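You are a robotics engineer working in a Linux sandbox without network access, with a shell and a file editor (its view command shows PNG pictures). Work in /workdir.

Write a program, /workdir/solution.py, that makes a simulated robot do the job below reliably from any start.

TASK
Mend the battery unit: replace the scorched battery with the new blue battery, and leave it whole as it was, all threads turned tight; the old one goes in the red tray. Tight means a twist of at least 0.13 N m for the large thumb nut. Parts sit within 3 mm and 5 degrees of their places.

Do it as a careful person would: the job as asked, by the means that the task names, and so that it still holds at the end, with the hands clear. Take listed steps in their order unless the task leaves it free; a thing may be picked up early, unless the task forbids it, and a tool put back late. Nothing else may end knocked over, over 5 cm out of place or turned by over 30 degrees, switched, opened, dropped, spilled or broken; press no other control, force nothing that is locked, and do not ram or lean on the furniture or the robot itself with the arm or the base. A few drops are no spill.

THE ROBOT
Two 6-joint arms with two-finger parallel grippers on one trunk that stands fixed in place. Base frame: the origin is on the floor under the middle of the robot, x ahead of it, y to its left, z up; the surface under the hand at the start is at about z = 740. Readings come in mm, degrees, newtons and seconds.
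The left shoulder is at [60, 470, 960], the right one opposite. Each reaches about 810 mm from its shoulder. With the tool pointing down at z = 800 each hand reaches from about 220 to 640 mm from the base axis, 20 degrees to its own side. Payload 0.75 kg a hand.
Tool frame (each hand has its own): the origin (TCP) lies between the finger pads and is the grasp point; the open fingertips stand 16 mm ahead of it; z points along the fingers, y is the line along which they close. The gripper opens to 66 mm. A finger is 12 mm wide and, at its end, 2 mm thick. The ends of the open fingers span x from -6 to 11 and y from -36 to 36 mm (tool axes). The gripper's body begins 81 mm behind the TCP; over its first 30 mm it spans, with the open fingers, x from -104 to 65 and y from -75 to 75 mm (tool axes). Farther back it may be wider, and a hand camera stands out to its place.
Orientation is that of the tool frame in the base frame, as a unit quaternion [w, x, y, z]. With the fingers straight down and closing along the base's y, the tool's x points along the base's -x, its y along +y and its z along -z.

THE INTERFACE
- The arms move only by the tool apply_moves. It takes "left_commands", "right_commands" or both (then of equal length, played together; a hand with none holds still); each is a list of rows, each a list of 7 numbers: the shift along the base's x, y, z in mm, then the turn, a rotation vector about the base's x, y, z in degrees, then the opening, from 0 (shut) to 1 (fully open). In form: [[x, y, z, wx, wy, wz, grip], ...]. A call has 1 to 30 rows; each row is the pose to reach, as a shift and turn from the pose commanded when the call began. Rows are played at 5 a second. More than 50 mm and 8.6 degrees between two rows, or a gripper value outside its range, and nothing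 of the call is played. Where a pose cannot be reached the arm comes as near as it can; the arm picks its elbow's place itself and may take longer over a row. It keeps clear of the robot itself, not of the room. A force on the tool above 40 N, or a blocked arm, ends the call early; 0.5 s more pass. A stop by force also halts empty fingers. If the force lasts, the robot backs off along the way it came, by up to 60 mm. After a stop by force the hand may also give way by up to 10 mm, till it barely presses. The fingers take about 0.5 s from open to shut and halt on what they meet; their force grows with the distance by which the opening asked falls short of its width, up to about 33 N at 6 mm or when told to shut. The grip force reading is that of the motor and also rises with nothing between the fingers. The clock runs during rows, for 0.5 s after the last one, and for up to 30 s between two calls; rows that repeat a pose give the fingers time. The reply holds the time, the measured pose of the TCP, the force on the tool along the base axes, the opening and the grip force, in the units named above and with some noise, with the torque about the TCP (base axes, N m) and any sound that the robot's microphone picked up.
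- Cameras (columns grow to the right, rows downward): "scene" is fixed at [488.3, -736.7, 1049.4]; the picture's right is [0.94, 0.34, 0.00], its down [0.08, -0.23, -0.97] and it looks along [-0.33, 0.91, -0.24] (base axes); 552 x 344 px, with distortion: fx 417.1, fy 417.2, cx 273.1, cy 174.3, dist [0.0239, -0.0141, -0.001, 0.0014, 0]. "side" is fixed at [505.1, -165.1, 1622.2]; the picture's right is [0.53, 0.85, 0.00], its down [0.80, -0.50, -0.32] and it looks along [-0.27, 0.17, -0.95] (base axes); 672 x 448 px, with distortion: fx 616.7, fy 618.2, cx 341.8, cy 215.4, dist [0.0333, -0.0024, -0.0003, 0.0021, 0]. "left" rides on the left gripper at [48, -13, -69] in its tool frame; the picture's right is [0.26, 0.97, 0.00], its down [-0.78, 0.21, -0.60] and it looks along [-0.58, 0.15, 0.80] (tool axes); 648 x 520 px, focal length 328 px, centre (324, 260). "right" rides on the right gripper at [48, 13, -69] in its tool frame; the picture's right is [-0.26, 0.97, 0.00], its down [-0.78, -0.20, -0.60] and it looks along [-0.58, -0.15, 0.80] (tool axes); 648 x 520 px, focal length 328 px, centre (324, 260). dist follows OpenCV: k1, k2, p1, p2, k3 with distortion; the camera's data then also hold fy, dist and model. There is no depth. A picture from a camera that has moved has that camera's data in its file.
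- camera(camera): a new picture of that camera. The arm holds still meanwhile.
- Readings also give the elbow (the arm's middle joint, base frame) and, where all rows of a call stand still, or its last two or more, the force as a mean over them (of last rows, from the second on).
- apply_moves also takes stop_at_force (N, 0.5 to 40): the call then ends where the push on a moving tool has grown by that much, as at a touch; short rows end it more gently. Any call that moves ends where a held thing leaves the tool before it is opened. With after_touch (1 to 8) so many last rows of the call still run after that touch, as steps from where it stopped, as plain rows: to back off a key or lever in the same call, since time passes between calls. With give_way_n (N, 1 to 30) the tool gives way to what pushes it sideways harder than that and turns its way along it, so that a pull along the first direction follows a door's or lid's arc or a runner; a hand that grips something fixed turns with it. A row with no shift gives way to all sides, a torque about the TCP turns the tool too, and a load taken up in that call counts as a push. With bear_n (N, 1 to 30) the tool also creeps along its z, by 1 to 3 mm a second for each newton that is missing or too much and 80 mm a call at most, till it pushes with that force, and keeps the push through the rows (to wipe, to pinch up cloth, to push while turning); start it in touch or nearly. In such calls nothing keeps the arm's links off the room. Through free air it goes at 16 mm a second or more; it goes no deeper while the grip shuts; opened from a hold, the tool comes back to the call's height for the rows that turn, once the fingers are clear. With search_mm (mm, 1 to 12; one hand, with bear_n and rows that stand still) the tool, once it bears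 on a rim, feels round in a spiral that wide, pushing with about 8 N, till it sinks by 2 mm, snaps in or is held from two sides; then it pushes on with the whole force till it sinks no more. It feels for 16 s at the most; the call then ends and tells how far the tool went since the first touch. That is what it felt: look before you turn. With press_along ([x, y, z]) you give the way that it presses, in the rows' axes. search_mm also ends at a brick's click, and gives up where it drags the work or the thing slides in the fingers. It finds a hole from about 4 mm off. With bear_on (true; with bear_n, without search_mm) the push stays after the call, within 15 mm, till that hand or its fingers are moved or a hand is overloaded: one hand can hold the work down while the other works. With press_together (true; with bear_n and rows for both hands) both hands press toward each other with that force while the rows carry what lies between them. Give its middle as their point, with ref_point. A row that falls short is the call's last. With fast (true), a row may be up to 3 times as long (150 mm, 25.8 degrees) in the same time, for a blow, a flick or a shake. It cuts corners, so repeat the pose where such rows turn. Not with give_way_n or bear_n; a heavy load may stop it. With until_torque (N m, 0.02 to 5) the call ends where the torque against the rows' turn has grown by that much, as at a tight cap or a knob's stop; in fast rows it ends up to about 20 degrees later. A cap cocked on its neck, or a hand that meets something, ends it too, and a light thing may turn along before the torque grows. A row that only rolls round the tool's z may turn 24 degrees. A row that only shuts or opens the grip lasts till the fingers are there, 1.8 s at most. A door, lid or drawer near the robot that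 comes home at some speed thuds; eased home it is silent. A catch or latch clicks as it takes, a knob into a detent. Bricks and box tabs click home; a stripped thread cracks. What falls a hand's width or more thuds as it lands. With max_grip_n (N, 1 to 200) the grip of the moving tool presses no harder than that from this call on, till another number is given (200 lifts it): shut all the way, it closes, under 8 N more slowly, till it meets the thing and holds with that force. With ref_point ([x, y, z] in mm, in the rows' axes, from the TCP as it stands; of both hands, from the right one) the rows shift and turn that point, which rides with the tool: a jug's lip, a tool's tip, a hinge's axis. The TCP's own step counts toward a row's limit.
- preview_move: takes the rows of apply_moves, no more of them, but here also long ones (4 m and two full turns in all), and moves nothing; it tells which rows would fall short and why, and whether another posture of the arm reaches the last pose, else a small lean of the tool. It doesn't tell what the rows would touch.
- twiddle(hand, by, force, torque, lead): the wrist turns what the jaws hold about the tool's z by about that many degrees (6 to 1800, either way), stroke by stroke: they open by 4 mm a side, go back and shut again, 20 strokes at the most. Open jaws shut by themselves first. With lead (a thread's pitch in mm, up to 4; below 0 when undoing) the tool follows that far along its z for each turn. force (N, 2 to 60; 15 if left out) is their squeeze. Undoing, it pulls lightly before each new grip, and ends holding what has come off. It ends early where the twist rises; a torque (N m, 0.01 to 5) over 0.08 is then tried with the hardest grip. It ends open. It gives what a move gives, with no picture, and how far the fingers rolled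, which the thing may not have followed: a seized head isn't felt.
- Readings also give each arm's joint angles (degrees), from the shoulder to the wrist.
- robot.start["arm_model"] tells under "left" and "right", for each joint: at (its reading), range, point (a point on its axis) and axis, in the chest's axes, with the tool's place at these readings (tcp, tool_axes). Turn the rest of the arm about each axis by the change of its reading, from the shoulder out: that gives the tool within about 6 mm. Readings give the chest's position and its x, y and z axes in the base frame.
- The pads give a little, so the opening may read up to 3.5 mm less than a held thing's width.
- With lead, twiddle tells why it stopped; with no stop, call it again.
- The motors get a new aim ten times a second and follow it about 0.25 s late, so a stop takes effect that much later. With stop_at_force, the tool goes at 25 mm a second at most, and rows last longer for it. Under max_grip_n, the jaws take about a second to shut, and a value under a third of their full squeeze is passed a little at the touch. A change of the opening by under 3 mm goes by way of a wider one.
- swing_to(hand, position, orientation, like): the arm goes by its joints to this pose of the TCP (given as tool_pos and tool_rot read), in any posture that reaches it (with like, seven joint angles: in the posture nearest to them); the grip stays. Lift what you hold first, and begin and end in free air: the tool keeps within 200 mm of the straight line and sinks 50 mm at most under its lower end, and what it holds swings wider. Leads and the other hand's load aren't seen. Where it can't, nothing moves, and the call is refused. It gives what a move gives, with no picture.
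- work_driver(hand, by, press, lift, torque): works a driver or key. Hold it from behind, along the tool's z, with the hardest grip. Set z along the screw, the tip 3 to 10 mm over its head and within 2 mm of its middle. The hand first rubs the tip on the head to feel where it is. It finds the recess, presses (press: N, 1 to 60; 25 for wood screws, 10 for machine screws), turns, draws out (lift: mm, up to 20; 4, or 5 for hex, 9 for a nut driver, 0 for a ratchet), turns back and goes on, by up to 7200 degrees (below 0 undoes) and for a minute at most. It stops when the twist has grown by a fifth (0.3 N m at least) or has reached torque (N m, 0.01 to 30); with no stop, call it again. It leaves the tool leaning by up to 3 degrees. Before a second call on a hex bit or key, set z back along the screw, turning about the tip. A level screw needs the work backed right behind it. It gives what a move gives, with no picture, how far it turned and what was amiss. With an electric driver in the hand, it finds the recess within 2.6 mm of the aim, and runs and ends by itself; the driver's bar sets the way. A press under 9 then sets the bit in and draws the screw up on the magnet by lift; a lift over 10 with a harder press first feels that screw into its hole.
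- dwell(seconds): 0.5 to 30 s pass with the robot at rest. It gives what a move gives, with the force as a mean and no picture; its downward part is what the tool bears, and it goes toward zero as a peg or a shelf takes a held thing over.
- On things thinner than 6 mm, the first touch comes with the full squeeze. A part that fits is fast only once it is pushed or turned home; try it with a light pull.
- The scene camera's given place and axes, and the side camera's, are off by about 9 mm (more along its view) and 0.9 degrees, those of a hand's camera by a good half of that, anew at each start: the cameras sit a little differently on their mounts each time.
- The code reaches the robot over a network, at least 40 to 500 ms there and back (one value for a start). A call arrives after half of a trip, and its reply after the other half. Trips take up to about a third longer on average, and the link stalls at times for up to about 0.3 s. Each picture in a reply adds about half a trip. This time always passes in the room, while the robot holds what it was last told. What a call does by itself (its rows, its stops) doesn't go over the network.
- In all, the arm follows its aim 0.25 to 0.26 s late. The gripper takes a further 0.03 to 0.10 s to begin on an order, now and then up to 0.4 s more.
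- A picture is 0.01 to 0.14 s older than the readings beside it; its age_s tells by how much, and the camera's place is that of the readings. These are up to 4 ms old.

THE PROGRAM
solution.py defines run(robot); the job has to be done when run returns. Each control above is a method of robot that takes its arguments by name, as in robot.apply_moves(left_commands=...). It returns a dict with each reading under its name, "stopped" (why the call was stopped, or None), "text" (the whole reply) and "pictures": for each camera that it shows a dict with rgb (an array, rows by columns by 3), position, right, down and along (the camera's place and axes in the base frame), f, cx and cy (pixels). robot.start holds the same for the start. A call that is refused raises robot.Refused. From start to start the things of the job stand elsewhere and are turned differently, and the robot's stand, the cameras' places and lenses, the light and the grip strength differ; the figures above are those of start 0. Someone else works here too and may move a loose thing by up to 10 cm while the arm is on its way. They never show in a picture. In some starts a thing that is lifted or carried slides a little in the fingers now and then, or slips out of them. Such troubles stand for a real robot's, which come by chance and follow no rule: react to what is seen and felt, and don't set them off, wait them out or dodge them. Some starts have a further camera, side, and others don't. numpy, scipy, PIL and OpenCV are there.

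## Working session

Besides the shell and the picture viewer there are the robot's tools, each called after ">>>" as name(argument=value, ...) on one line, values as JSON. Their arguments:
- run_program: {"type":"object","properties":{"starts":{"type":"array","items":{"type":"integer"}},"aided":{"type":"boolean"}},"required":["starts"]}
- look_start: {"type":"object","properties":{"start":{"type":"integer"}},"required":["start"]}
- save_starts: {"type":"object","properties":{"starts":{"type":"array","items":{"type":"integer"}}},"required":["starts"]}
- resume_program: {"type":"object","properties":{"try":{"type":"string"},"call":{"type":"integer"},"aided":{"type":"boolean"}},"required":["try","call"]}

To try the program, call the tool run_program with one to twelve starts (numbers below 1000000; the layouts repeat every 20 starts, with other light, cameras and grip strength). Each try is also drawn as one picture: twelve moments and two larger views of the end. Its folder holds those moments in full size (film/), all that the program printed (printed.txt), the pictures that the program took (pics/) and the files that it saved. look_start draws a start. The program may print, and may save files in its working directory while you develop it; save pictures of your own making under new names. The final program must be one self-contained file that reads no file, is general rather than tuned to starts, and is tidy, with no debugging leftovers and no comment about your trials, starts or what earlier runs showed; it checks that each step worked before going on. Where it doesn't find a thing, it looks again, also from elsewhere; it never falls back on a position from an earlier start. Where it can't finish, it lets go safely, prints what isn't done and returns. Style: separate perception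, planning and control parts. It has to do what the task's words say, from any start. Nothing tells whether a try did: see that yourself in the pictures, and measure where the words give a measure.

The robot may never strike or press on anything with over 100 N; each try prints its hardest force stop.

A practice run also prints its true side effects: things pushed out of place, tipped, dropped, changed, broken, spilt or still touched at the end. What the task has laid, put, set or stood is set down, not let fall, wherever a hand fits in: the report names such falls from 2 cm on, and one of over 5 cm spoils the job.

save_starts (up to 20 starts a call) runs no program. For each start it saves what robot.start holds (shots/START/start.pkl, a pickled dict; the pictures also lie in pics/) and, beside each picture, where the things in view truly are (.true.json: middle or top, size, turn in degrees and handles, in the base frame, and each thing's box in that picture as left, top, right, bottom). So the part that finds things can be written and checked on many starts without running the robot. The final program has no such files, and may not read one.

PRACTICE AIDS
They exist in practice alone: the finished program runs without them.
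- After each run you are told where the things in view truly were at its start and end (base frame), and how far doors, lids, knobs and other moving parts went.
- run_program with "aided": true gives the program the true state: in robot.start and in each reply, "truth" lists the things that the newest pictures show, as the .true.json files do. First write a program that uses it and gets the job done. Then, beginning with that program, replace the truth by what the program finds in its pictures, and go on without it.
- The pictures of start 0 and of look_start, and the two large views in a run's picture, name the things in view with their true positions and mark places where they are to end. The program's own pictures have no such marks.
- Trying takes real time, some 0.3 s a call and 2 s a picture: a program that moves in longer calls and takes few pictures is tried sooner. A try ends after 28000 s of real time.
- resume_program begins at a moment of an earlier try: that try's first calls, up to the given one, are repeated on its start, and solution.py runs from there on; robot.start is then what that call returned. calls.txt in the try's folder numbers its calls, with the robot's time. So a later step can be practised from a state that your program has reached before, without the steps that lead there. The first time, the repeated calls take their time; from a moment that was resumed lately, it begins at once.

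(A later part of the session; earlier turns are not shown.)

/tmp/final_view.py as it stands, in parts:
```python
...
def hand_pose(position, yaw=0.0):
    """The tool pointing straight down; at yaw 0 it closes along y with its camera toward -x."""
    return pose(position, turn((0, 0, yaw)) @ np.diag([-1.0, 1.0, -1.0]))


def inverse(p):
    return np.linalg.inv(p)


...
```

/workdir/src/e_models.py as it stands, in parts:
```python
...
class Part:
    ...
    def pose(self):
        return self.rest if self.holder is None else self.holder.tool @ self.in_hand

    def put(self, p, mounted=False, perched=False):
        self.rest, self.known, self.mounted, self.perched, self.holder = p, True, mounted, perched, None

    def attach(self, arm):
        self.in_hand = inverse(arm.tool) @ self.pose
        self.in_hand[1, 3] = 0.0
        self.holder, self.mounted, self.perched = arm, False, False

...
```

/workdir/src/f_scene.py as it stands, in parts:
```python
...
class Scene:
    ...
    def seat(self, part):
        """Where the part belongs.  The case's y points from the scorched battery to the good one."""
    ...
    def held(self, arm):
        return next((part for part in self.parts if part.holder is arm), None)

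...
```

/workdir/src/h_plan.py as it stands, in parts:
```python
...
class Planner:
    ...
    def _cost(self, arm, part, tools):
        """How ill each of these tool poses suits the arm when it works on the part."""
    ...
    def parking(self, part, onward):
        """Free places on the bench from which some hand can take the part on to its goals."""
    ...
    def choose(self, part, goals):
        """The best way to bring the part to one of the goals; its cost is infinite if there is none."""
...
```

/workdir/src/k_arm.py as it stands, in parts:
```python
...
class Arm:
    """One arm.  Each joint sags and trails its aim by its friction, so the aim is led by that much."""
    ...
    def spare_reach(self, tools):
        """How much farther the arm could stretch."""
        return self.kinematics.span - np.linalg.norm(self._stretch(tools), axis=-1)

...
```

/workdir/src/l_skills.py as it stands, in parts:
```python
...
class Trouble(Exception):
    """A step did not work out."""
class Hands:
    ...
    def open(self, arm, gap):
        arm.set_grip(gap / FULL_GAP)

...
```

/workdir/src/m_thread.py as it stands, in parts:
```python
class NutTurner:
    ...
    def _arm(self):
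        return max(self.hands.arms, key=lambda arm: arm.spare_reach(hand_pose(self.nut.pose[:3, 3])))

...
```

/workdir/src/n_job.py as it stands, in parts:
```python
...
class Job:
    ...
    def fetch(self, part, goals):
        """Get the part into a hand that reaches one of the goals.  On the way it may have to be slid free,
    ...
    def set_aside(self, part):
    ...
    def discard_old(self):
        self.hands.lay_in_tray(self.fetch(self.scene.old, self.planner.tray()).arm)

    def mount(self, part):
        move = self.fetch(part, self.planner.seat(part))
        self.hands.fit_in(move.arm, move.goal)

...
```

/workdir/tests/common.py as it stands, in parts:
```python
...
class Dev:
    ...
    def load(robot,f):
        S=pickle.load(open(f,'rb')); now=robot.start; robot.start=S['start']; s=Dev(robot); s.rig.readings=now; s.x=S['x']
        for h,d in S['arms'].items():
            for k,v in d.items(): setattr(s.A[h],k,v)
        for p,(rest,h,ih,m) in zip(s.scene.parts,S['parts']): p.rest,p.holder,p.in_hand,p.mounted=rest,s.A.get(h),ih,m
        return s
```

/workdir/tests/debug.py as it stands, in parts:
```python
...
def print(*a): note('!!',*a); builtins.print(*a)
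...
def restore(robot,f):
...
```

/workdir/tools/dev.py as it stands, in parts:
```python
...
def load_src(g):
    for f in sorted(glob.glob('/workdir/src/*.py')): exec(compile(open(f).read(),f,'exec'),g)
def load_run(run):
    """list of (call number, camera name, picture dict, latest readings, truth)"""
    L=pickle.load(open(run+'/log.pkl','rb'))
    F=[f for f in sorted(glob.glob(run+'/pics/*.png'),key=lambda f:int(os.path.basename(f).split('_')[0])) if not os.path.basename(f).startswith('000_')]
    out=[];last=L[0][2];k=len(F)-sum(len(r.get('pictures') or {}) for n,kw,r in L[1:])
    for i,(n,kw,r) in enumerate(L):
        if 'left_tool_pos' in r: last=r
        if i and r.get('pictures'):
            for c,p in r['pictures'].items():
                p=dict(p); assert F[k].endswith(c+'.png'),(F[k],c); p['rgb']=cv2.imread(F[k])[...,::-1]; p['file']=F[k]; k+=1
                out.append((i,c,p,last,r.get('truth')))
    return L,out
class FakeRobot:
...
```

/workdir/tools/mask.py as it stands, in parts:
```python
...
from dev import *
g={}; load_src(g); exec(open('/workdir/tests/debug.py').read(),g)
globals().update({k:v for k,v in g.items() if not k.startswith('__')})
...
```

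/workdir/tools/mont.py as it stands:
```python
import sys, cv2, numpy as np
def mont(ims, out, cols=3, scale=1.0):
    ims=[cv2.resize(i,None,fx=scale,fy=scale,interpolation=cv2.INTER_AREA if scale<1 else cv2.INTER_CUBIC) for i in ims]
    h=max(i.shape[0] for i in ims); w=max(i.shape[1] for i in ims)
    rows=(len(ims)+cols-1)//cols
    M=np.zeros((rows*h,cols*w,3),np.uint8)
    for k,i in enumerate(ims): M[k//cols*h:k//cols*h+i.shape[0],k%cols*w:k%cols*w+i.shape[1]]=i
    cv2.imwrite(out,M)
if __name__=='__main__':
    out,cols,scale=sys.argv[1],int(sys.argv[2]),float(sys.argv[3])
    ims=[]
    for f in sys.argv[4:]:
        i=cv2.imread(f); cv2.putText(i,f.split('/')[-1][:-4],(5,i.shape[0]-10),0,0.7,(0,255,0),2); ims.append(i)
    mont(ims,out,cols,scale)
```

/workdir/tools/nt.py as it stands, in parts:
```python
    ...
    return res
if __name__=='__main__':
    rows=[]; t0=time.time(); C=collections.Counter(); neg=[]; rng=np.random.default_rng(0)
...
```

```bash
cd /workdir && cp -r src /tmp/src_060 && python3 tools/build.py final && wc -l solution.py && awk 'length>120{print FILENAME":"NR": "length}' solution.py; python3 -m pyflakes solution.py 2>&1 | head; grep -n "note(\|snapshot\|truth\|open(\|dbg" solution.py | grep -v "self.open\|hands.open\|def open"; cat src/a_geometry.py src/c_view.py; sed -n 1,12p src/d_fit.py
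```

```text
2522 solution.py
python3.13: No module named pyflakes
"""Mend the battery unit: take off the thumb nut and the clamp bar, swap the scorched battery
for the new one, then put the bar back and turn the nut tight.

Lengths are in mm and angles in degrees; a pose is a 4 x 4 matrix.  The arms are soft and their
readings are some degrees off, so every grasp and every fit is aimed with the hand's own camera.
"""
from collections import Counter, namedtuple
from functools import cached_property

import cv2
import numpy as np
from scipy.spatial import ConvexHull
from scipy.spatial.transform import Rotation


# ======================================================================================
# Geometry
# ======================================================================================

def turn(vector):
    """Rotation matrix of a rotation vector."""
    return cv2.Rodrigues(np.radians(np.array(vector, float)))[0]


def turn_vector(matrix):
    return Rotation.from_matrix(matrix[:3, :3]).as_rotvec(degrees=True)


def pose(position=(0, 0, 0), rotation=np.eye(3)):
    result = np.eye(4)
    result[:3, :3], result[:3, 3] = rotation, position
    return result


def level_pose(x, y, z, yaw=0.0):
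    return pose((x, y, z), turn((0, 0, yaw)))


def hand_pose(position, yaw=0.0):
    """The tool pointing straight down; at yaw 0 it closes along y with its camera toward -x."""
    return pose(position, turn((0, 0, yaw)) @ np.diag([-1.0, 1.0, -1.0]))


def inverse(p):
    return np.linalg.inv(p)


def carry(p, points):
    """Points of the frame p, in the frame that p is given in."""
    return np.asarray(points, float) @ p[:3, :3].T + p[:3, 3]


def nudged(p, step):
    """The pose after a shift and a turn (six numbers) along its own axes."""
    return p @ pose(step[:3], turn(step[3:]))


def offset(start, end):
    """The step that takes start to end by nudged()."""
    between = inverse(start) @ end
    return np.r_[between[:3, 3], turn_vector(between)]


def moved(p, step):
    """The pose after a shift and a turn about its origin along the outer axes."""
    return pose(p[:3, 3] + step[:3], turn(step[3:]) @ p[:3, :3])


def motion(start, end):
    """The step that takes start to end by moved()."""
    return np.r_[end[:3, 3] - start[:3, 3], turn_vector(end[:3, :3] @ start[:3, :3].T)]


def raised(p, height):
    return pose((0, 0, height)) @ p


def yaw_of(p):
    return np.degrees(np.arctan2(p[1, 0], p[0, 0]))


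def tilt_of(p):
    """Angle between the frame's z and the vertical line."""
    return np.degrees(np.arccos(min(1.0, abs(p[2, 2]))))


def unit(vectors):
    vectors = np.asarray(vectors, float)
    return vectors / np.maximum(np.linalg.norm(vectors, axis=-1, keepdims=True), 1e-9)


def length(vector):
    return float(np.linalg.norm(vector))


def wrap(angle, period=360.0):
    return (angle + period / 2) % period - period / 2


def ramp(values, start, end):
    """0 at start and before it, 1 at end and beyond it."""
    return np.clip((values - start) / (end - start), 0, 1)


def plan_grid(centre, half, step, z):
    """Level points around the centre: rows along x, columns along y."""
    xs, ys = (centre[k] + np.arange(-(half[k] // step), half[k] // step + 1) * step for k in (0, 1))
    return np.stack([*np.meshgrid(xs, ys, indexing="ij"), np.full((len(xs), len(ys)), z)], -1)


def outside(p, points, half, rounding=0.0):
    """Seen from above, how far the points lie outside a rounded rectangle in the frame p."""
    local = np.abs((points[..., :2] - p[:2, 3]) @ turn((0, 0, yaw_of(p)))[:2, :2]) - half[:2] + rounding
    x, y = local[..., 0], local[..., 1]
    return np.hypot(np.maximum(x, 0), np.maximum(y, 0)) + np.minimum(np.maximum(x, y), 0) - rounding


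# ======================================================================================
# Perception: pictures and outlines
# ======================================================================================

# Colour mixes in which a surface stands out from what lies around it.
TONES = {
    "yellow": (0.5, 0.5, -1.0),
    "blue": (-0.7, -0.3, 1.0),
    "brown": (0.1, 1.9, -2.0),
    "red": (1.0, -0.5, -0.5),
    "dark": (-0.33, -0.34, -0.33),
    "light": (0.5, 0.5, 0.0),
    "metal": (0.0, 0.0, 0.0),    # mirrors what is around it: any step in colour counts
}
HUES = {"yellow": (49, 9), "blue": (215, 20), "brown": (29, 12), "red": (0, 11)}    # middle, half width


class View:
    """One picture, white-balanced on the bench, with its lens."""

    def __init__(self, picture):
        rgb = np.ascontiguousarray(picture["rgb"], dtype=np.float32)
        self.rgb = rgb / self._white(rgb)
        self.height, self.width = rgb.shape[:2]
        self.focal = np.array([picture["f"], picture.get("fy", picture["f"])], float)
        self.centre = np.array([picture["cx"], picture["cy"]], float) - 0.5
        self.distortion = np.array(picture.get("dist", np.zeros(5)), float)

    @staticmethod
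    def _white(rgb):
        pixels = rgb[::4, ::4].reshape(-1, 3)
        top, low = pixels.max(1), pixels.min(1)
        pale = pixels[(low > 0.6 * top) & (top > 50)]
        if len(pale) < 200:
            return np.full(3, 200.0, np.float32)
        brightness = pale.sum(1)
        return pale[brightness >= np.percentile(brightness, 50)].mean(0)

    @cached_property
    def smooth(self):
        return cv2.GaussianBlur(self.rgb, (0, 0), 1.5)

    @cached_property
    def colours(self):
        """For each name, how far each pixel is of that kind (0 to 1)."""
        hue, saturation, value = cv2.split(cv2.cvtColor(cv2.GaussianBlur(self.rgb, (0, 0), 0.8), cv2.COLOR_RGB2HSV))
        vivid = ramp(saturation, 0.22, 0.38) * ramp(value, 0.14, 0.24)
        maps = {name: vivid * ramp(np.abs(wrap(hue - middle)), half + 5, half) for name, (middle, half) in HUES.items()}
        level = cv2.GaussianBlur(np.log(value + 0.15), (0, 0), 0.8)
        edge = ramp(np.hypot(*np.gradient(level)), 0.015, 0.04)
        pale = ramp(value, 0.25, 0.4) * ramp(saturation, 0.32, 0.2)
        return dict(maps, vivid=vivid, dark=ramp(value, 0.8, 0.6) * (1 - vivid), edge=edge,
                    bare=pale * (1 - edge), labelled=np.maximum(pale, 0.8 * maps["blue"]))

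    @cached_property
    def grain(self):
        """For each pixel, the way across the edges there: at twice its angle, which makes both sides of an
        edge alike, and then toward the brighter side.  Both fade where the picture is plain."""
        def blur(image, width):
            return cv2.GaussianBlur(image, (0, 0), width)

        level = np.log(self.rgb.mean(2) + 0.15)
        down, across = np.gradient(blur(level, 0.8) - blur(level, 4.0))
        xx, xy, yy = blur(across * across, 1.0), blur(across * down, 1.0), blur(down * down, 1.0)
        energy = 0.4 * (xx + yy) + 0.6 * blur(xx + yy, 3.0) + max(2 * np.median(xx + yy), 1e-5)
        return np.dstack([(xx - yy) / energy, 2 * xy / energy, across / energy ** 0.5, down / energy ** 0.5])

    def project(self, points):
        """Pixels of points given in the camera's frame."""
        flat = points[..., :2] / np.maximum(points[..., 2:], 1.0)
        if self.distortion.any():
            k1, k2, p1, p2, k3 = self.distortion
            x, y = np.clip(flat[..., 0], -2, 2), np.clip(flat[..., 1], -2, 2)
            r2 = x * x + y * y
            radial = 1 + r2 * (k1 + r2 * (k2 + r2 * k3))
            flat = np.stack([x * radial + 2 * p1 * x * y + p2 * (r2 + 2 * x * x),
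                             y * radial + 2 * p2 * x * y + p1 * (r2 + 2 * y * y)], -1)
        return flat * self.focal + self.centre

    def rays(self, pixels):
        """Directions in the camera's frame of the given pixels."""
        flat = (np.asarray(pixels, float).reshape(-1, 2) - self.centre) / self.focal
        if self.distortion.any():
            flat = cv2.undistortPoints(flat[:, None], np.eye(3), self.distortion)[:, 0]
        return np.c_[flat, np.ones(len(flat))]

    def contains(self, pixels, margin=0.0):
        return ((pixels[..., 0] >= margin) & (pixels[..., 0] <= self.width - 1 - margin)
                & (pixels[..., 1] >= margin) & (pixels[..., 1] <= self.height - 1 - margin))

    def sample(self, pixels, image=None):
        """Colours at a rows x columns x 2 array of pixels."""
        return cv2.remap(self.rgb if image is None else image, pixels.astype(np.float32), None,
                         cv2.INTER_LINEAR, borderMode=cv2.BORDER_REPLICATE)


class Outline:
    """Points on the edges of a body: each with the edge's direction, the way out of the
    surface, the tone of that surface and how far the edge is trusted."""

    def __init__(self, points=(), along=(), out=(), tone=(0, 0, 0), trust=1.0):
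        self.points = np.array(points, float).reshape(-1, 3)
        shape = self.points.shape
        self.along = np.broadcast_to(np.reshape(along, (-1, 3)), shape)
        self.out = np.broadcast_to(np.reshape(out, (-1, 3)), shape)
        self.tone = np.broadcast_to(TONES[tone] if isinstance(tone, str) else tone, shape)
        self.trust = np.broadcast_to(trust, shape[:1])

    def __len__(self):
        return len(self.points)

    def __getitem__(self, chosen):
        return Outline(self.points[chosen], self.along[chosen], self.out[chosen],
                       self.tone[chosen], self.trust[chosen])

    def placed(self, p, trust=1.0):
        return Outline(carry(p, self.points), self.along @ p[:3, :3].T, self.out @ p[:3, :3].T,
                       self.tone, self.trust * trust)

    @staticmethod
    def joined(parts):
        parts = list(parts) + [Outline()]
        return Outline(*(np.concatenate([getattr(part, name) for part in parts])
                         for name in ("points", "along", "out", "tone", "trust")))


def line_outline(start, end, out, tone, trust=1.0, spacing=2.0):
    start, end = np.array(start, float), np.array(end, float)
    count = max(2, int(length(end - start) / spacing))
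    share = (np.arange(count) + 0.5) / count
    return Outline(start + share[:, None] * (end - start), unit(end - start), out, tone, trust)


def ring_outline(centre, radius, tone, trust=1.0, count=16):
    """A level circle whose inside has the tone."""
    angles = np.arange(count) * 2 * np.pi / count
    out = np.c_[np.cos(angles), np.sin(angles), np.zeros(count)]
    return Outline(centre + radius * out, np.cross((0, 0, 1), out), out, tone, trust)


def cylinder_outline(eye, radius, low, high, tone):
    """The edges of a cylinder around the z axis, as seen from the eye."""
    parts = []
    for z, facing in ((high, eye[2] > high), (low, eye[2] < low)):
        ring = ring_outline(np.array([0, 0, z]), radius, tone, count=int(4 * radius))
        parts.append(ring if facing else ring[ring.out @ eye > radius + 0.2 * abs(eye[2] - z)])
    if length(eye[:2]) > 0.6 * length(eye):
        for side in (-1, 1):
            out = turn((0, 0, side * np.degrees(np.arccos(radius / length(eye[:2]))))) @ unit(eye * (1, 1, 0))
            parts.append(line_outline(radius * out + (0, 0, low), radius * out + (0, 0, high), out, tone, spacing=1.2))
    return Outline.joined(parts)


def rectangle_outline(centre, half, tone, trust=1.0, corner=1.0):
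    """A level rectangle whose inside has the tone."""
    parts = []
    for axis in (0, 1):
        run = np.eye(3)[1 - axis] * (half[1 - axis] - corner)
        for sign in (-1, 1):
            out = np.eye(3)[axis] * sign
            middle = centre + out * half[axis]
            parts.append(line_outline(middle - run, middle + run, out, tone, trust))
    return Outline.joined(parts)


def box_outline(eye, half, rounding, tone, trust=1.0, foot_trust=1.0):
    """The contour of a box with rounded edges around the origin, as seen from the eye."""
    core = np.array(half, float) - rounding
    parts = []
    for axis in range(3):
        a, b = (axis + 1) % 3, (axis + 2) % 3
        run = np.eye(3)[axis] * max(core[axis] - 0.7, 0.5)
        for sign_a, sign_b in ((-1, -1), (-1, 1), (1, -1), (1, 1)):
            if (eye[a] * sign_a > half[a]) == (eye[b] * sign_b > half[b]):
                continue
            middle = np.zeros(3)
            middle[a], middle[b] = sign_a * core[a], sign_b * core[b]
            out = unit(np.cross(run, eye - middle))
            out *= np.sign(out @ middle)
            weight = trust * (foot_trust if middle[2] < 0 else 1.0)
            if weight > 0:
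                edge = middle + rounding * out
                parts.append(line_outline(edge - run, edge + run, out, tone, weight))
    return Outline.joined(parts)


def image_normals(view, outline):
    """Pixels of an outline given in the camera's frame, and its outward normals there."""
    pixels = view.project(outline.points)
    run = unit(view.project(outline.points + 0.2 * outline.along) - pixels)
    normals = np.c_[run[:, 1], -run[:, 0]]
    outward = view.project(outline.points + 0.2 * outline.out) - pixels
    return pixels, normals * np.sign((normals * outward).sum(1))[:, None]


def fall_in_tone(change, tones):
    """How much of each tone there is in a change of colour."""
    return np.where(tones.any(-1), (change * tones).sum(-1), 0.7 * np.linalg.norm(change, axis=-1))


def find_edges(view, pixels, normals, tones, reach):
    """Search across each edge for the step in tone.  Returns how many pixels farther out it
    lies and how clear it is (0 to 1)."""
    steps = np.arange(-reach - 2, reach + 2.01, 0.5)
    across = pixels[:, None] + normals[:, None] * steps[:, None]
    sideways = np.c_[-normals[:, 1], normals[:, 0]][:, None]
    colours = sum(view.sample(across + shift * sideways) for shift in (-1.0, 0.0, 1.0)) / 3
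    smooth = cv2.GaussianBlur(colours, (7, 1), 1.2)
    fall = fall_in_tone(smooth[:, :-6] - smooth[:, 6:], tones[:, None])
    brightness = np.maximum(colours[:, :-6].max(2), colours[:, 6:].max(2))
    steps = steps[3:-3]
    contrast = fall / (brightness + 0.3)
    best = np.argmax(contrast * np.exp(-0.5 * (steps / (0.9 * reach + 0.5)) ** 2), 1)
    rows = np.arange(len(best))
    for _ in range(3):
        best = np.clip(best, 1, len(steps) - 2)
        best += np.argmax(fall[rows[:, None], best[:, None] + (-1, 0, 1)], 1) - 1
    inside = (best > 0) & (best < len(steps) - 1)
    best = np.clip(best, 1, len(steps) - 2)
    before, peak, after = (fall[rows, best + k] for k in (-1, 0, 1))
    fine = np.clip(0.5 * (after - before) / np.maximum(2 * peak - before - after, 1e-6), -1, 1)
    clarity = np.clip((contrast[rows, best] - 0.035) / 0.12, 0, 1) * inside
    return steps[best] + 0.5 * fine, clarity


class Solid:
    """A convex body, given by its faces; it hides what lies behind it."""

    def __init__(self, normals, distances):
        self.normals, self.distances = unit(normals), np.array(distances, float)

    @staticmethod
    def box(half):
        return Solid(np.r_[np.eye(3), -np.eye(3)], np.r_[half, half])
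```

```bash
cd /workdir && sed -n '/^def large_patches/,$p' src/f_scene.py; sed -n '1,54p;86,$p' src/h_plan.py | grep -v '#dbg'; sed -n '1,/^class Arm/p' src/k_arm.py
```

```text
def large_patches(mask, cells):
    labels, sizes = cv2.connectedComponentsWithStats(mask.astype(np.uint8))[1:3]
    return mask & (sizes[labels, cv2.CC_STAT_AREA] >= cells)


class BenchMap:
    """Which places on the bench have been seen bare."""

    STEP = 4.0

    def __init__(self, scene):
        self.scene = scene
        self.grid = plan_grid((420, 0), (280, 520), self.STEP, BENCH)
        self.bare = np.zeros(self.grid.shape[:2], bool)
        self.clutter = self.bare.copy()
        self.front = 0.0    # the x of its front edge

    def _colours(self, sight, *names):
        return sight.plan(self.grid, names, [part.solid.placed(part.pose) for part in self.scene.parts if part.known])

    def draw(self, sights):
        """Judge each place by the picture that shows it most from above."""
        bare = np.array([self._colours(sight, "bare")["bare"] for sight in sights])
        slant = np.array([np.linalg.norm(self.grid - sight.camera[:3, 3], axis=2) for sight in sights])
        bare = np.take_along_axis(bare, np.where(bare == 0, np.inf, slant).argmin(0)[None], 0)[0] > 0
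        self.bare = large_patches(~large_patches(~bare, 4), 1000)

    def mark_clutter(self):
        """Clutter is whatever lies behind the bench's front edge and is no part of the job."""
        front = np.argmax(self.bare.mean(1) > 0.3 * self.bare.mean(1).max())
        self.clutter = ~self.bare & (self.scene.tops(self.grid, 20) == 0)
        self.clutter[:front + 4] = False
        self.front = self.grid[front, 0, 0]

    def recheck(self, sight):
        """Strike out the places near the hand where something coloured lies now."""
        near = np.linalg.norm(self.grid[..., :2] - sight.tool[:2, 3], axis=2) < 130
        coloured = np.maximum(*self._colours(sight, "blue", "red").values()) > 0
        self.bare &= ~(large_patches(coloured, 12) & near)

    def strike_out(self, place):
        """Give up a place where nothing could be set down."""
        self.bare &= np.linalg.norm(self.grid[..., :2] - place[:2], axis=2) > 20

    def _at(self, field, points):
        cells = np.rint((points[..., :2] - self.grid[0, 0, :2]) / self.STEP).astype(int)
        return field[tuple(np.clip(cells[..., k], 0, field.shape[k] - 1) for k in (0, 1))]

    def room(self, points, skip):
        """The distance from each point to the nearest place that isn't free."""
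        free = np.pad((self.bare & (self.scene.tops(self.grid, 2, skip) == 0))[1:-1, 1:-1], 1)
        return self._at(self.STEP * cv2.distanceTransform(free.astype(np.uint8), cv2.DIST_L2, 5), points)

    def headroom(self, points):
        """The distance from each point to the nearest thing that is bulky, and so may be tall."""
        def distance(mask):
            return self.STEP * cv2.distanceTransform(mask.astype(np.uint8), cv2.DIST_L2, 5)

        return self._at(distance(distance(self.clutter) < 40) - 40, points)

    def cluttered(self, points):
        return self._at(cv2.blur(self.clutter.astype(np.float32), (7, 7)), points)


# ======================================================================================
# Planning: which hand takes a part how, and where it sets it down
# ======================================================================================

Grip = namedtuple("Grip", "width opening poses")    # poses: of the tool, in the part's frame
Goals = namedtuple("Goals", "poses costs exact")    # poses that a part may end in; exact ones need a square grasp
Move = namedtuple("Move", "cost arm grasp goal")


def turned(p, yaws):
    return np.array([p @ level_pose(0, 0, 0, yaw) for yaw in yaws])


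def platform_clearance(tools):
    """How far these tool poses are from those that the robot refuses for the sake of its platform."""
    x, _, z = (tools[:, :3, 3] + tools[:, :3, :3] @ HAND_MIDDLE).T
    narrow = (tools[:, 0, 0] < 0) & (np.abs(tools[:, 0, 1]) < 0.15)
    return x - np.where(narrow, np.interp(z, *KEEP_OFF_NARROW), np.interp(z, *KEEP_OFF))


class Planner:
    """Costs are in mm of detour that would be worth making to avoid something."""

    RELAY, STRETCHED, BLOCKED = 250.0, 500.0, 2000.0
    CLEARANCE = 9.0
    MOST_ROLL = 163.0
    TIPPING = 30.0    # a part on its side that is set down so slanted falls upright

    def __init__(self, scene, arms):
        self.scene, self.bench, self.arms = scene, scene.bench, arms
        self.misses = []    # tool poses at which a grasp has failed

    def grip(self, part):
        """A battery is taken near one end, where the finger passes the stud.  The nut is taken a little
        farther in than the TCP, which lies near the pads' edge."""
        if part is self.scene.nut:
            yaws = range(0, 360, 180 if part.lying == ON_SIDE else 45)
            height = 13 if part.lying == UPRIGHT else 12
            return Grip(22.4, 44.0, [hand_pose((0, 0, height), yaw) @ pose((-1.6, 0, 0)) for yaw in yaws])
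        if part is self.scene.bar:
            width = 2 * part.half[0] - 0.6
            return Grip(width, width + 14.6, [hand_pose((0, 0, 12.5), yaw) @ pose((-3, 0, 0)) for yaw in (-90, 90)])
        width = 2 * part.half[1] - 0.7
        height, opening = (TIP_Z, width + 9.7) if part.mounted else (13.0, width + 12.7)
        return Grip(width, opening, [hand_pose((0, 0, height), yaw) @ pose((-19, 0, 0)) for yaw in (0, 180)])

    def _leaning_grasps(self, part):
        """The grasps, with the hand leaning to either side about the fingers' pads."""
        pad = pose((np.mean(TIP_X), 0, TIP_Z - 4))
        return [(grasp @ nudged(pad, (0, 0, 0, 0, lean, 0)) @ inverse(pad), abs(lean))
                for grasp in self.grip(part).poses for lean in (-32, -16, 16, 32)]

    def seat(self, part):
        poses = turned(self.scene.seat(part), range(0, 360, 90 if part is self.scene.nut else 180))
        return Goals(poses, np.zeros(len(poses)), True)

    def tray(self):
        """In the middle of the tray, and lengthwise if the arm can."""
        yaws = np.arange(0, 360, 15)
        middle = self.scene.tray.pose @ pose((0, 0, TRAY_WALL - TRAY_HALF[2] + self.scene.old.half[2]))
        return Goals(turned(middle, yaws), 0.5 * np.abs(wrap(yaws, 180)), False)

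    def _footprints(self, part, poses):
        """Points under the part, and under the fingers that open beside it, for each pose."""
        body = plan_grid((0, 0), part.half, part.half[:2].min() - 0.01, 0.0).reshape(-1, 3)
        ends = part.half * [(x, y, 0) for x in (-1, 1) for y in (-1, 1)]
        tips = [carry(grasp, self._fingertips(part)) for grasp in self.grip(part).poses[:4]]
        points = np.concatenate([body, ends] + tips)
        return np.einsum("nij,pj->npi", poses[:, :3, :3], points) + poses[:, None, :3, 3]

    def room(self, part, poses):
        return self.bench.room(self._footprints(part, poses), skip=part).min(1)

    @staticmethod
    def _slanted(part, rotation):
        """The step from lying flat on the bench to standing on one edge with this slant."""
        return pose((0, 0, np.abs(rotation[2]) @ part.half - part.half[2]), rotation)

    def parking(self, part, onward):
        """Free places on the bench from which some hand can take the part on to its goals."""
        scene = self.scene
        places = plan_grid(scene.case.pose[:2, 3], (220, 340), 10.0, BENCH + part.half[2]).reshape(-1, 3)
        places = places[self.bench.room(places, skip=part) > part.half[:2].min() + 8]
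        yaws = yaw_of(part.pose) + np.arange(0, 360, 90 if part is scene.nut else 30)
        poses = np.tile(turned(np.eye(4), yaws), (len(places), 1, 1))
        poses[:, :3, 3] = np.repeat(places, len(yaws), 0)
        room = self.room(part, poses)
        poses, room = poses[room > 8], room[room > 8]
        costs = 0.4 * np.linalg.norm(poses[:, :2, 3] - scene.case.pose[:2, 3], axis=1) + 4 * np.maximum(26 - room, 0)
        costs += 6 * np.maximum(90 - self.bench.headroom(poses[:, :3, 3]), 0)
        if part in (scene.nut, scene.bar):    # leave free what both hands reach
            tools = np.tile(hand_pose((0, 0, 0)), (*self._footprints(part, poses).shape[:2], 1, 1))
            tools[..., :3, 3] = self._footprints(part, poses)
            costs += 500 * np.all([arm.spare_reach(tools) > 20 for arm in self.arms], 0).mean(1)
        if part is scene.nut:    # it rolls if it is let fall
            costs += 1.5 * np.maximum(self.bench.front + 90 - poses[:, 0, 3], 0)
        costs += np.min([self._cost(arm, part, poses @ grasp)
                         + (self._cost(arm, part, onward.poses @ grasp) + onward.costs).min()
                         for arm in self.arms for grasp in self.grip(part).poses[::len(self.grip(part).poses) // 2]], 0)
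        level = poses
        if part.lying == ON_SIDE:
            poses = level @ self._slanted(part, turn(-self.TIPPING * part.hinge))
        if part.holder and tilt_of(part.in_hand) > 12:    # at worst it is set down as it hangs
            hanging = hand_pose((0, 0, 0)) @ part.in_hand
            hanging = turn((0, 0, -yaw_of(hanging))) @ hanging[:3, :3]
            poses = np.concatenate([poses, level @ self._slanted(part, hanging)])
            costs = np.r_[costs, costs + self.STRETCHED]
        return Goals(poses[np.isfinite(costs)], costs[np.isfinite(costs)], False)

    def _grasps(self, part, square):
        """The ways to take the part, with their costs, the best first."""
        def rated(grasps):
            return [(self._cost(arm, part, (part.pose @ grasp)[None])[0] + lean, arm, grasp)
                    for arm in self.arms for grasp, lean in grasps]

        if part.holder:
            return [(0.0, part.holder, inverse(part.in_hand))]
        ways = rated([(grasp, 0) for grasp in self.grip(part).poses])
        if not square and not part.mounted and (part.perched or part.lying != UPRIGHT
                                                or min(cost for cost, _, _ in ways) > self.RELAY / 2):
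            ways += rated(self._leaning_grasps(part))
        return sorted(ways, key=lambda way: way[0])

    def hemmed_in(self, part):
        """Whether the fingers find no room beside the part, or the hand none above it."""
        return not part.mounted and self._grasps(part, False)[0][0] >= self.BLOCKED

    def choose(self, part, goals):
        """The best way to bring the part to one of the goals; its cost is infinite if there is none."""
        best = Move(np.inf, None, None, None)
        for first, arm, grasp in self._grasps(part, goals.exact)[:24]:
            if len(goals.poses) and first + goals.costs.min() < best.cost:
                tools = goals.poses @ grasp
                rolling = np.abs(arm.roll_at(tools) - arm.roll_at(part.pose @ grasp))
                costs = first + goals.costs + self._cost(arm, part, tools) + 0.15 * rolling
                if costs.min() < best.cost:
                    best = Move(costs.min(), arm, grasp, goals.poses[costs.argmin()])
        return best

    def next_move(self, part, goals):
        """The first move toward the goals, and whether it only hands the part on by way of the bench."""
        if goals.exact and (part.perched or part.lying != UPRIGHT):
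            return self.choose(part, self.parking(part, goals)), True
        direct = self.choose(part, goals)
        if direct.cost > self.RELAY:
            relay = self.choose(part, self.parking(part, goals))
            if relay.cost + self.RELAY < direct.cost:
                return relay, True
        return direct, False

    def drag(self, part):
        """The move by which the shut fingertips slide a part toward where it is easier to take."""
        shifts = 40 * ring_outline(np.zeros(3), 1.0, "dark").points
        goals = np.array([pose(shift) @ part.pose for shift in shifts])
        body = carry(part.pose, plan_grid((0, 0), 0.8 * part.half, 4.0, 0.0)).reshape(-1, 3)
        foot = part.pose[2, 3] - part.half[2] - BENCH
        hindered = sum((self.scene.tops(body + share * shifts[:, None], 0.0, skip=part) > foot + 5).sum(1)
                       for share in (0.25, 0.5, 1.0))
        room = self.bench.room(body + shifts[:, None], skip=part).mean(1)
        taking = np.min([self._cost(arm, part, goals @ grasp)
                         for arm in self.arms for grasp in self.grip(part).poses], 0)
        goal = goals[np.argmin(hindered - room + 0.02 * np.minimum(taking, 2 * self.BLOCKED))]
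        top = part.pose[:3, 3] + (0, 0, part.half[2] + TIP_Z)
        arm, tool = self._best_tool(part, lambda yaw: hand_pose(top, yaw) @ pose((-np.mean(TIP_X), 0, 0)))
        return Move(self._cost(arm, part, tool[None])[0], arm, inverse(part.pose) @ tool, goal)

    def _best_tool(self, part, tool_at):
        """The arm, and the turn of the hand, that suit best."""
        tools = np.array([tool_at(yaw) for yaw in range(0, 360, 45)])
        costs = np.array([np.minimum(self._cost(arm, part, tools), 4 * self.BLOCKED)
                          + 0.2 * np.abs(arm.roll_at(tools)) - 0.1 * arm.spare_reach(tools) for arm in self.arms])
        a, k = np.unravel_index(costs.argmin(), costs.shape)
        return self.arms[a], tools[k]

    def in_reach(self, place):
        return any(arm.spare_reach(hand_pose(place)) > -40 for arm in self.arms)

    def close_view(self, part, place):
        """The arm and the tool's pose from which the camera sees a place closely and aslant."""
        height = max(self.scene.tops(place, 75.0, skip=part) + 32, self.scene.tops(place, 5.0, skip=part) + 62)
        return self._best_tool(part, lambda yaw: hand_pose((*place[:2], BENCH + height), yaw) @ pose((20, 0, 0)))

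    def lookouts(self, arm, place):
        """Poses from which the camera sees the bench all round a place."""
        return [arm.within_reach(hand_pose((place[0] + ahead, place[1], BENCH + 160))) for ahead in (-25, 45, -95)]

    def meeting(self, giver, taker, part):
        """For passing a part that is upside down: the giver's tool pose, level and toward the other arm,
        and the grasp on the part's true top that keeps the taker's fingers farthest from the giver's."""
        side = np.sign(giver.kinematics.shoulder[1])
        place = (self.scene.case.pose[0, 3] - 30, 0.0, BENCH + 170)
        tool = pose(place, turn((-90 * side, 0, 0))) @ hand_pose((0, 0, 0))
        lying, part.lying = part.lying, UPRIGHT
        grasps, part.lying = self.grip(part).poses, lying
        tips = np.array([(np.mean(TIP_X), y, TIP_Z) for y in (-part.half[1], part.half[1])])

        def worth(grasp):
            between = part.in_hand @ part.body @ grasp
            apart = np.linalg.norm(carry(between, tips)[:, None] - tips, axis=2).min()
            return min(apart, 12.0) - 0.05 * abs(taker.posture(tool @ between)[5])

        return tool, max(grasps, key=worth)

    def route(self, part, goal):
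        """Tool poses that carry the held part to above the goal, no higher than need be.  The part is
        turned at the start, as far as the wrist allows there."""
        start, radius = part.pose, length(part.half[:2])
        places = np.linspace(start[:2, 3], goal[:2, 3], int(length(goal[:2, 3] - start[:2, 3]) / 22) + 2)
        tops = np.maximum(self.scene.tops(places, radius + 22, skip=part), 2 * TRAY_HALF[2])
        tops = np.where(self.bench.cluttered(places) > 0.2, np.maximum(tops, STUD_TOP), tops)
        if abs(wrap(yaw_of(goal) - yaw_of(start))) > 30:
            tops[0] = max(tops[0], STUD_TOP)
        heights = BENCH + tops + self.CLEARANCE + max(np.abs(p[2, :3]) @ part.half for p in (start, goal))
        grasp = inverse(part.in_hand)
        poses = np.array([pose((*place, z), goal[:3, :3]) for place, z in zip(places, heights)])
        rolls = part.holder.roll_at(poses @ grasp)
        rolls = rolls[-1] + wrap(rolls - rolls[-1])
        excesses = rolls - np.clip(rolls, -self.MOST_ROLL, self.MOST_ROLL)
        poses = [raised(start, heights[0] - start[2, 3])] + [moved(p, np.r_[np.zeros(5), -excess])
                                                             for p, excess in zip(poses, excesses)]
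        return [p @ grasp for p in poses]

    def viewpoints(self, arm, wide):
        """High places on the arm's own side; from each the camera sees a strip across the bench."""
        side = np.sign(arm.kinematics.shoulder[1])
        places = ((260, 340), (380, 340), (500, 300)) if wide else ((230, 140), (330, 140), (430, 140))
        return [arm.within_reach(hand_pose((x, side * y, BENCH + 350)), 30) for x, y in places]

    def resting_place(self, arm):
        return hand_pose((300.0, 330.0 * np.sign(arm.kinematics.shoulder[1]), BENCH + 260))


# ======================================================================================
# Control: the arms
# ======================================================================================

OUT_OF_REACH = "out of reach"    # how a reply tells that a move fell short


class Kinematics:
    """The six moving joints of one arm."""

    def __init__(self, start, side):
        model = start["arm_model"][side]
        chest = pose(start["chest position"], np.array(start["chest axes"], float).T)
        self.moving = [i for i, (low, high) in enumerate(model["range"]) if high > low]
        self.home = np.array(model["at"], float)[self.moving]
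        self.lowest, self.highest = np.array(model["range"], float)[self.moving].T
        self.points = carry(chest, np.array(model["point"])[self.moving])
        self.axes = unit(np.array(model["axis"])[self.moving] @ chest[:3, :3].T)
        self.tool = chest @ pose(model["tcp"], Rotation.from_matrix(np.array(model["tool_axes"]).T).as_matrix())
        self.shoulder = self.points[1]
        upper_arm, self.forearm = self.points[2] - self.shoulder, length(self.points[4] - self.points[2])
        self.span = length(upper_arm) + self.forearm
        lowered = turn(self.axes[1] * (self.highest[1] - self.home[1])) @ upper_arm
        self.lowest_elbow = np.array([length(lowered[:2]), lowered[2]])    # outward and up from the shoulder
        self.hand_length = length(self.tool[:3, 3] - self.points[4])

    def forward(self, joints):
        """The tool's pose, and its motion per degree of each joint."""
        link, axes, points = np.eye(4), [], []
        for axis, point, angle in zip(self.axes, self.points, joints - self.home):
            axes.append(link[:3, :3] @ axis)
            points.append(carry(link, point))
            rotation = turn(axis * angle)
            link = link @ pose(point - rotation @ point, rotation)
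        tool = link @ self.tool
        axes = np.array(axes)
        return tool, np.r_[np.radians(np.cross(axes, tool[:3, 3] - points)).T, axes.T]

    def solve(self, tool, joints):
        """Joint angles near the given ones for the tool's pose, or as near it as they get."""
        scale = np.array([1, 1, 1, 3, 3, 3.0])
        for _ in range(40):
            reached, jacobian = self.forward(joints)
            a = jacobian * scale[:, None]
            step = np.linalg.solve(a.T @ a + 0.02 * np.eye(6), a.T @ (motion(reached, tool) * scale))
            joints = joints + step * min(1.0, 15 / max(np.abs(step).max(), 1e-9))
            joints[2] = max(joints[2], 8.0)
            if np.abs(step).max() < 0.005:
                break
        return joints


class Rig:
    """The link to the robot; keeps the newest readings."""

    def __init__(self, robot):
        self.robot, self.readings = robot, robot.start

    def call(self, control, **arguments):
        reply = getattr(self.robot, control)(**arguments)
        if "left_tool_pos" in reply:
            self.readings = reply
        return reply


class Arm:
```

```bash
cd /workdir/tools && cat > stands.py <<'E'
"""stands.py: the planner's choices for layouts of past runs, shifted to other stands"""
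from dev import *
g={}; load_src(g); exec(open('/workdir/tests/debug.py').read(),g)
globals().update({k:v for k,v in g.items() if not k.startswith('__')})
Arm.tool=property(lambda s:getattr(s,'_t',hand_pose((300,300,1000))))
def job_of(run,stand):
    L=pickle.load(open(run+'/log.pkl','rb')); job=restore(FakeRobot(L[0][2]),run+'/snap_17.pkl')
    sc=job.scene; d=np.array(stand,float)-sc.case.pose[:2,3]; k=np.rint(d/4).astype(int)
    for p in sc.parts: p.rest=pose((*d,0))@p.rest
    M=np.float32([[1,0,k[1]],[0,1,k[0]]]); b=sc.bench
    b.bare,b.clutter=(cv2.warpAffine(m.astype(np.uint8),M,m.shape[::-1],flags=0,borderMode=cv2.BORDER_REPLICATE)>0 for m in (b.bare,b.clutter)); b.front+=d[0]
    for a in job.arms: a.error=a.error*0
    return job
def simulate(job):
    sc,pl,h=job.scene,job.planner,job.hands; out=[]
    def pick(arm,part,grasp):
        c=pl._cost(arm,part,(part.pose@grasp)[None])[0]; arm._t=part.pose@grasp; part.attach(arm); out.append('%s%s%s'%(part.name.split()[-1][:3] if 'batt' not in part.name else part.name[:3],arm.side[0].upper(),'!%d'%c if c>1500 else ''))
    def park(arm,onward):
        part=sc.held(arm); m=pl.choose(part,pl.parking(part,onward))
        if m.goal is None: raise Trouble('no park '+part.name)
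        part.put(m.goal); out.append('p'+('!%d'%m.cost if m.cost>1900 else ''))
    def tray(arm):
        m=pl.choose(sc.old,pl.tray()); sc.old.put(m.goal); out.append('t'+('!%d'%m.cost if m.cost>1900 else ''))
    def fit(arm,goal):
        part=sc.held(arm); c=pl._cost(arm,part,(goal@inverse(part.in_hand))[None])[0]; part.put(goal,mounted=True); out.append('f'+('!%d'%c if c>1500 else ''))
    def drag(part):
        m=pl.drag(part); out.append('drag')
        if np.isinf(m.cost): raise Trouble('no drag')
        part.put(m.goal)
    h.pick,h.park,h.lay_in_tray,h.fit_in,h.drag=pick,park,tray,fit,drag
    arm=job.turner._arm(); out.append('sp%d'%arm.spare_reach(hand_pose(sc.nut.pose[:3,3]+(0,0,13))))
    try:
        pick(arm,sc.nut,hand_pose((0,0,13))); job.set_aside(sc.nut); job.set_aside(sc.bar); job.discard_old(); job.mount(sc.new); job.mount(sc.bar)
        m=job.fetch(sc.nut,pl.seat(sc.nut)); fit(m.arm,m.goal)
    except Trouble as t: out.append('FAIL '+str(t))
    return ' '.join(out)
if __name__=='__main__':
    for s in sys.argv[2:]:
        stand=tuple(map(int,s.split(',')))
        for r in sys.argv[1].split(','):
            job=job_of(glob.glob('/workdir/runs/0[56][089]_start'+r)[-1],stand); sc=job.scene
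            print(stand,r,'new',sc.new.pose[:2,3].round(),'tray',sc.tray.pose[:2,3].round(),simulate(job),flush=True)
E
time python3 stands.py 40,53,46,51 465,60 465,10 465,-90 415,-90 315,-90 315,60 365,110 365,-140 265,10
```

```text
Traceback (most recent call last):
  File "/workdir/tools/stands.py", line 42, in <module>
    print(stand,r,'new',sc.new.pose[:2,3].round(),'tray',sc.tray.pose[:2,3].round(),simulate(job),flush=True)
    ~~~~~^^^^^^^^^^^^^^^^^^^^^^^^^^^^^^^^^^^^^^^^^^^^^^^^^^^^^^^^^^^^^^^^^^^^^^^^^^^^^^^^^^^^^^^^^^^^^^^^^^^^
TypeError: print() got an unexpected keyword argument 'flush'

real	0m3.076s
user	0m3.069s
sys	0m0.136s
```

```bash
cd /workdir; ls; wc -l solution.py src/*.py; cat tools/stands.py; cat src/n_job.py
```

```text
pics
runs
shots
solution.py
src
start0
tests
tools
view
  2522 solution.py
   115 src/a_geometry.py
    45 src/b_shapes.py
   225 src/c_view.py
   150 src/d_fit.py
   205 src/e_models.py
   518 src/f_scene.py
   263 src/h_plan.py
   287 src/k_arm.py
   435 src/l_skills.py
   169 src/m_thread.py
   140 src/n_job.py
  5074 total
"""stands.py: the planner's choices for layouts of past runs, shifted to other stands"""
from dev import *
g={}; load_src(g); exec(open('/workdir/tests/debug.py').read(),g)
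globals().update({k:v for k,v in g.items() if not k.startswith('__')})
Arm.tool=property(lambda s:getattr(s,'_t',hand_pose((300,300,1000))))
def job_of(run,stand):
    L=pickle.load(open(run+'/log.pkl','rb')); job=restore(FakeRobot(L[0][2]),run+'/snap_17.pkl')
    sc=job.scene; d=np.array(stand,float)-sc.case.pose[:2,3]; k=np.rint(d/4).astype(int)
    for p in sc.parts: p.rest=pose((*d,0))@p.rest
    M=np.float32([[1,0,k[1]],[0,1,k[0]]]); b=sc.bench
    b.bare,b.clutter=(cv2.warpAffine(m.astype(np.uint8),M,m.shape[::-1],flags=0,borderMode=cv2.BORDER_REPLICATE)>0 for m in (b.bare,b.clutter)); b.front+=d[0]
    for a in job.arms: a.error=a.error*0
    return job
def simulate(job):
    sc,pl,h=job.scene,job.planner,job.hands; out=[]
    def pick(arm,part,grasp):
        c=pl._cost(arm,part,(part.pose@grasp)[None])[0]; arm._t=part.pose@grasp; part.attach(arm); out.append('%s%s%s'%(part.name.split()[-1][:3] if 'batt' not in part.name else part.name[:3],arm.side[0].upper(),'!%d'%c if c>1500 else ''))
    def park(arm,onward):
        part=sc.held(arm); m=pl.choose(part,pl.parking(part,onward))
        if m.goal is None: raise Trouble('no park '+part.name)
        part.put(m.goal); out.append('p'+('!%d'%m.cost if m.cost>1900 else ''))
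    def tray(arm):
        m=pl.choose(sc.old,pl.tray()); sc.old.put(m.goal); out.append('t'+('!%d'%m.cost if m.cost>1900 else ''))
    def fit(arm,goal):
        part=sc.held(arm); c=pl._cost(arm,part,(goal@inverse(part.in_hand))[None])[0]; part.put(goal,mounted=True); out.append('f'+('!%d'%c if c>1500 else ''))
    def drag(part):
        m=pl.drag(part); out.append('drag')
        if np.isinf(m.cost): raise Trouble('no drag')
        part.put(m.goal)
    h.pick,h.park,h.lay_in_tray,h.fit_in,h.drag=pick,park,tray,fit,drag
    arm=job.turner._arm(); out.append('sp%d'%arm.spare_reach(hand_pose(sc.nut.pose[:3,3]+(0,0,13))))
    try:
        pick(arm,sc.nut,hand_pose((0,0,13))); job.set_aside(sc.nut); job.set_aside(sc.bar); job.discard_old(); job.mount(sc.new); job.mount(sc.bar)
        m=job.fetch(sc.nut,pl.seat(sc.nut)); fit(m.arm,m.goal)
    except Trouble as t: out.append('FAIL '+str(t))
    return ' '.join(out)
if __name__=='__main__':
    for s in sys.argv[2:]:
        stand=tuple(map(int,s.split(',')))
        for r in sys.argv[1].split(','):
            job=job_of(glob.glob('/workdir/runs/0[56][089]_start'+r)[-1],stand); sc=job.scene
            print(stand,r,'new',sc.new.pose[:2,3].round(),'tray',sc.tray.pose[:2,3].round(),simulate(job),flush=True)


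# ======================================================================================
# The job
# ======================================================================================

class Job:
    """The steps.  Which is next follows from where the parts are, so the job is taken up again after a mishap."""

    MOST_STEPS, MOST_REPEATS = 45, 8

    def __init__(self, robot):
        rig = Rig(robot)
        self.troubles = (Trouble, robot.Refused)
        self.arms = [Arm(rig, side) for side in ("left", "right")]
        self.scene = Scene(self.arms)
        self.planner = Planner(self.scene, self.arms)
        self.hands = Hands(rig, self.arms, self.scene, self.planner)
        self.turner = NutTurner(self.hands)
        self.tight = False

    def steps_left(self):
        scene = self.scene
        nut, bar, old, new = scene.nut, scene.bar, scene.old, scene.new
        clamped = new.mounted and bar.mounted
        nut_on, bar_on = nut.mounted or nut.perched, bar.mounted or bar.perched
        steps = [("take off the thumb nut", self.take_off_nut, nut_on and not clamped),
                 ("take off the clamp bar", lambda: self.set_aside(bar), bar_on and not new.mounted),
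                 ("lay the scorched battery in the tray", self.discard_old, not scene.in_tray(old)),
                 ("put in the new battery", lambda: self.mount(new), not new.mounted),
                 ("put on the clamp bar", lambda: self.mount(bar), not clamped),
                 ("put on the thumb nut", self.put_on_nut, not (clamped and nut.mounted)),
                 ("turn the thumb nut tight", self.tighten, not self.tight)]
        return [(name, step) for name, step, due in steps if due]

    def fetch(self, part, goals):
        """Get the part into a hand that reaches one of the goals.  On the way it may have to be slid free,
        turned upright or handed on by the bench."""
        for _ in range(6):
            if self.planner.hemmed_in(part):
                self.hands.drag(part)
                continue
            move, relayed = self.planner.next_move(part, goals)
            if move.arm is None:
                break
            note('fetch', part.name, part.lying, move.arm.side, relayed, round(move.cost), 'roll', move.arm.roll_at(part.pose @ move.grasp).round(), 'tilt', tilt_of(part.pose @ move.grasp))  #dbg
            if not part.holder:
                self.hands.pick(move.arm, part, move.grasp)
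            if not relayed:
                return move
            if goals.exact and part.lying == UPSIDE_DOWN:
                self.hands.turn_over(move.arm)
            self.hands.park(part.holder, goals)
        raise Trouble(f"no hand can bring the {part.name} to its place")

    def set_aside(self, part):
        if part.perched and self.planner.hemmed_in(part):
            self.hands.drag(part)
        if part.mounted or part.perched:
            move = self.planner.choose(part, self.planner.parking(part, self.planner.seat(part)))
            if move.arm is None:
                raise Trouble(f"no hand can set the {part.name} aside")
            self.hands.pick(move.arm, part, move.grasp)
        if part.holder:
            self.hands.park(part.holder, self.planner.seat(part))

    def take_off_nut(self):
        if self.scene.nut.mounted:
            self.turner.unscrew()
        self.set_aside(self.scene.nut)

    def discard_old(self):
        self.hands.lay_in_tray(self.fetch(self.scene.old, self.planner.tray()).arm)

    def mount(self, part):
        move = self.fetch(part, self.planner.seat(part))
        self.hands.fit_in(move.arm, move.goal)

    def put_on_nut(self):
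        self.turner.start(self.fetch(self.scene.nut, self.planner.seat(self.scene.nut)).arm)

    def tighten(self):
        print(f"The thumb nut is tight at about {self.turner.tighten():.2f} N m.")
        self.tight = True

    def free_hands(self):
        """Set down what is held, and let go of whatever else is between the fingers."""
        for arm in self.arms:
            part = self.scene.held(arm)
            if part:
                self.hands.lift(arm)
                self.hands.park(arm, self.planner.tray() if part is self.scene.old else self.planner.seat(part))
            elif arm.grip == 0:
                self.hands.open(arm, max(arm.gap + 12, 42))

    def find_parts(self):
        hands = self.hands
        for part in self.scene.parts:
            if hands.surveyed and not part.known and part.pose is not None:
                hands.seek(part)
        if not (hands.surveyed and all(part.known for part in self.scene.parts)):
            hands.survey()

    def work(self):
        """Do step after step, till none is left or the same trouble keeps coming back."""
        troubles = Counter()
        for _ in range(self.MOST_STEPS):
            name = "take stock"
            try:
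                self.free_hands()
                self.find_parts()
                if not self.steps_left():
                    return
                name, step = self.steps_left()[0]
                note('==', name, 'call', len(self.hands.rig.robot.log) - 1, 't', self.hands.rig.readings['time_s']); snapshot(self)  #dbg
                step()
            except self.troubles as trouble:
                print(f"Trying to {name}: {trouble}.")
                note('call', len(self.hands.rig.robot.log) - 1); snapshot(self)  #dbg
                troubles[str(trouble)] += 1
                if troubles[str(trouble)] >= self.MOST_REPEATS:
                    return

    def finish(self):
        for _ in range(3):
            try:
                self.free_hands()
                for arm in self.arms:
                    self.hands.rest(arm)
                break
            except self.troubles as trouble:
                print(f"Trying to draw the hands back: {trouble}.")
        left = [name for name, _ in self.steps_left()]
        print("Not done: " + "; ".join(left) + "." if left else "The battery unit is mended.")


def run(robot):
    job = Job(robot)
    job.work()
    job.finish()
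```

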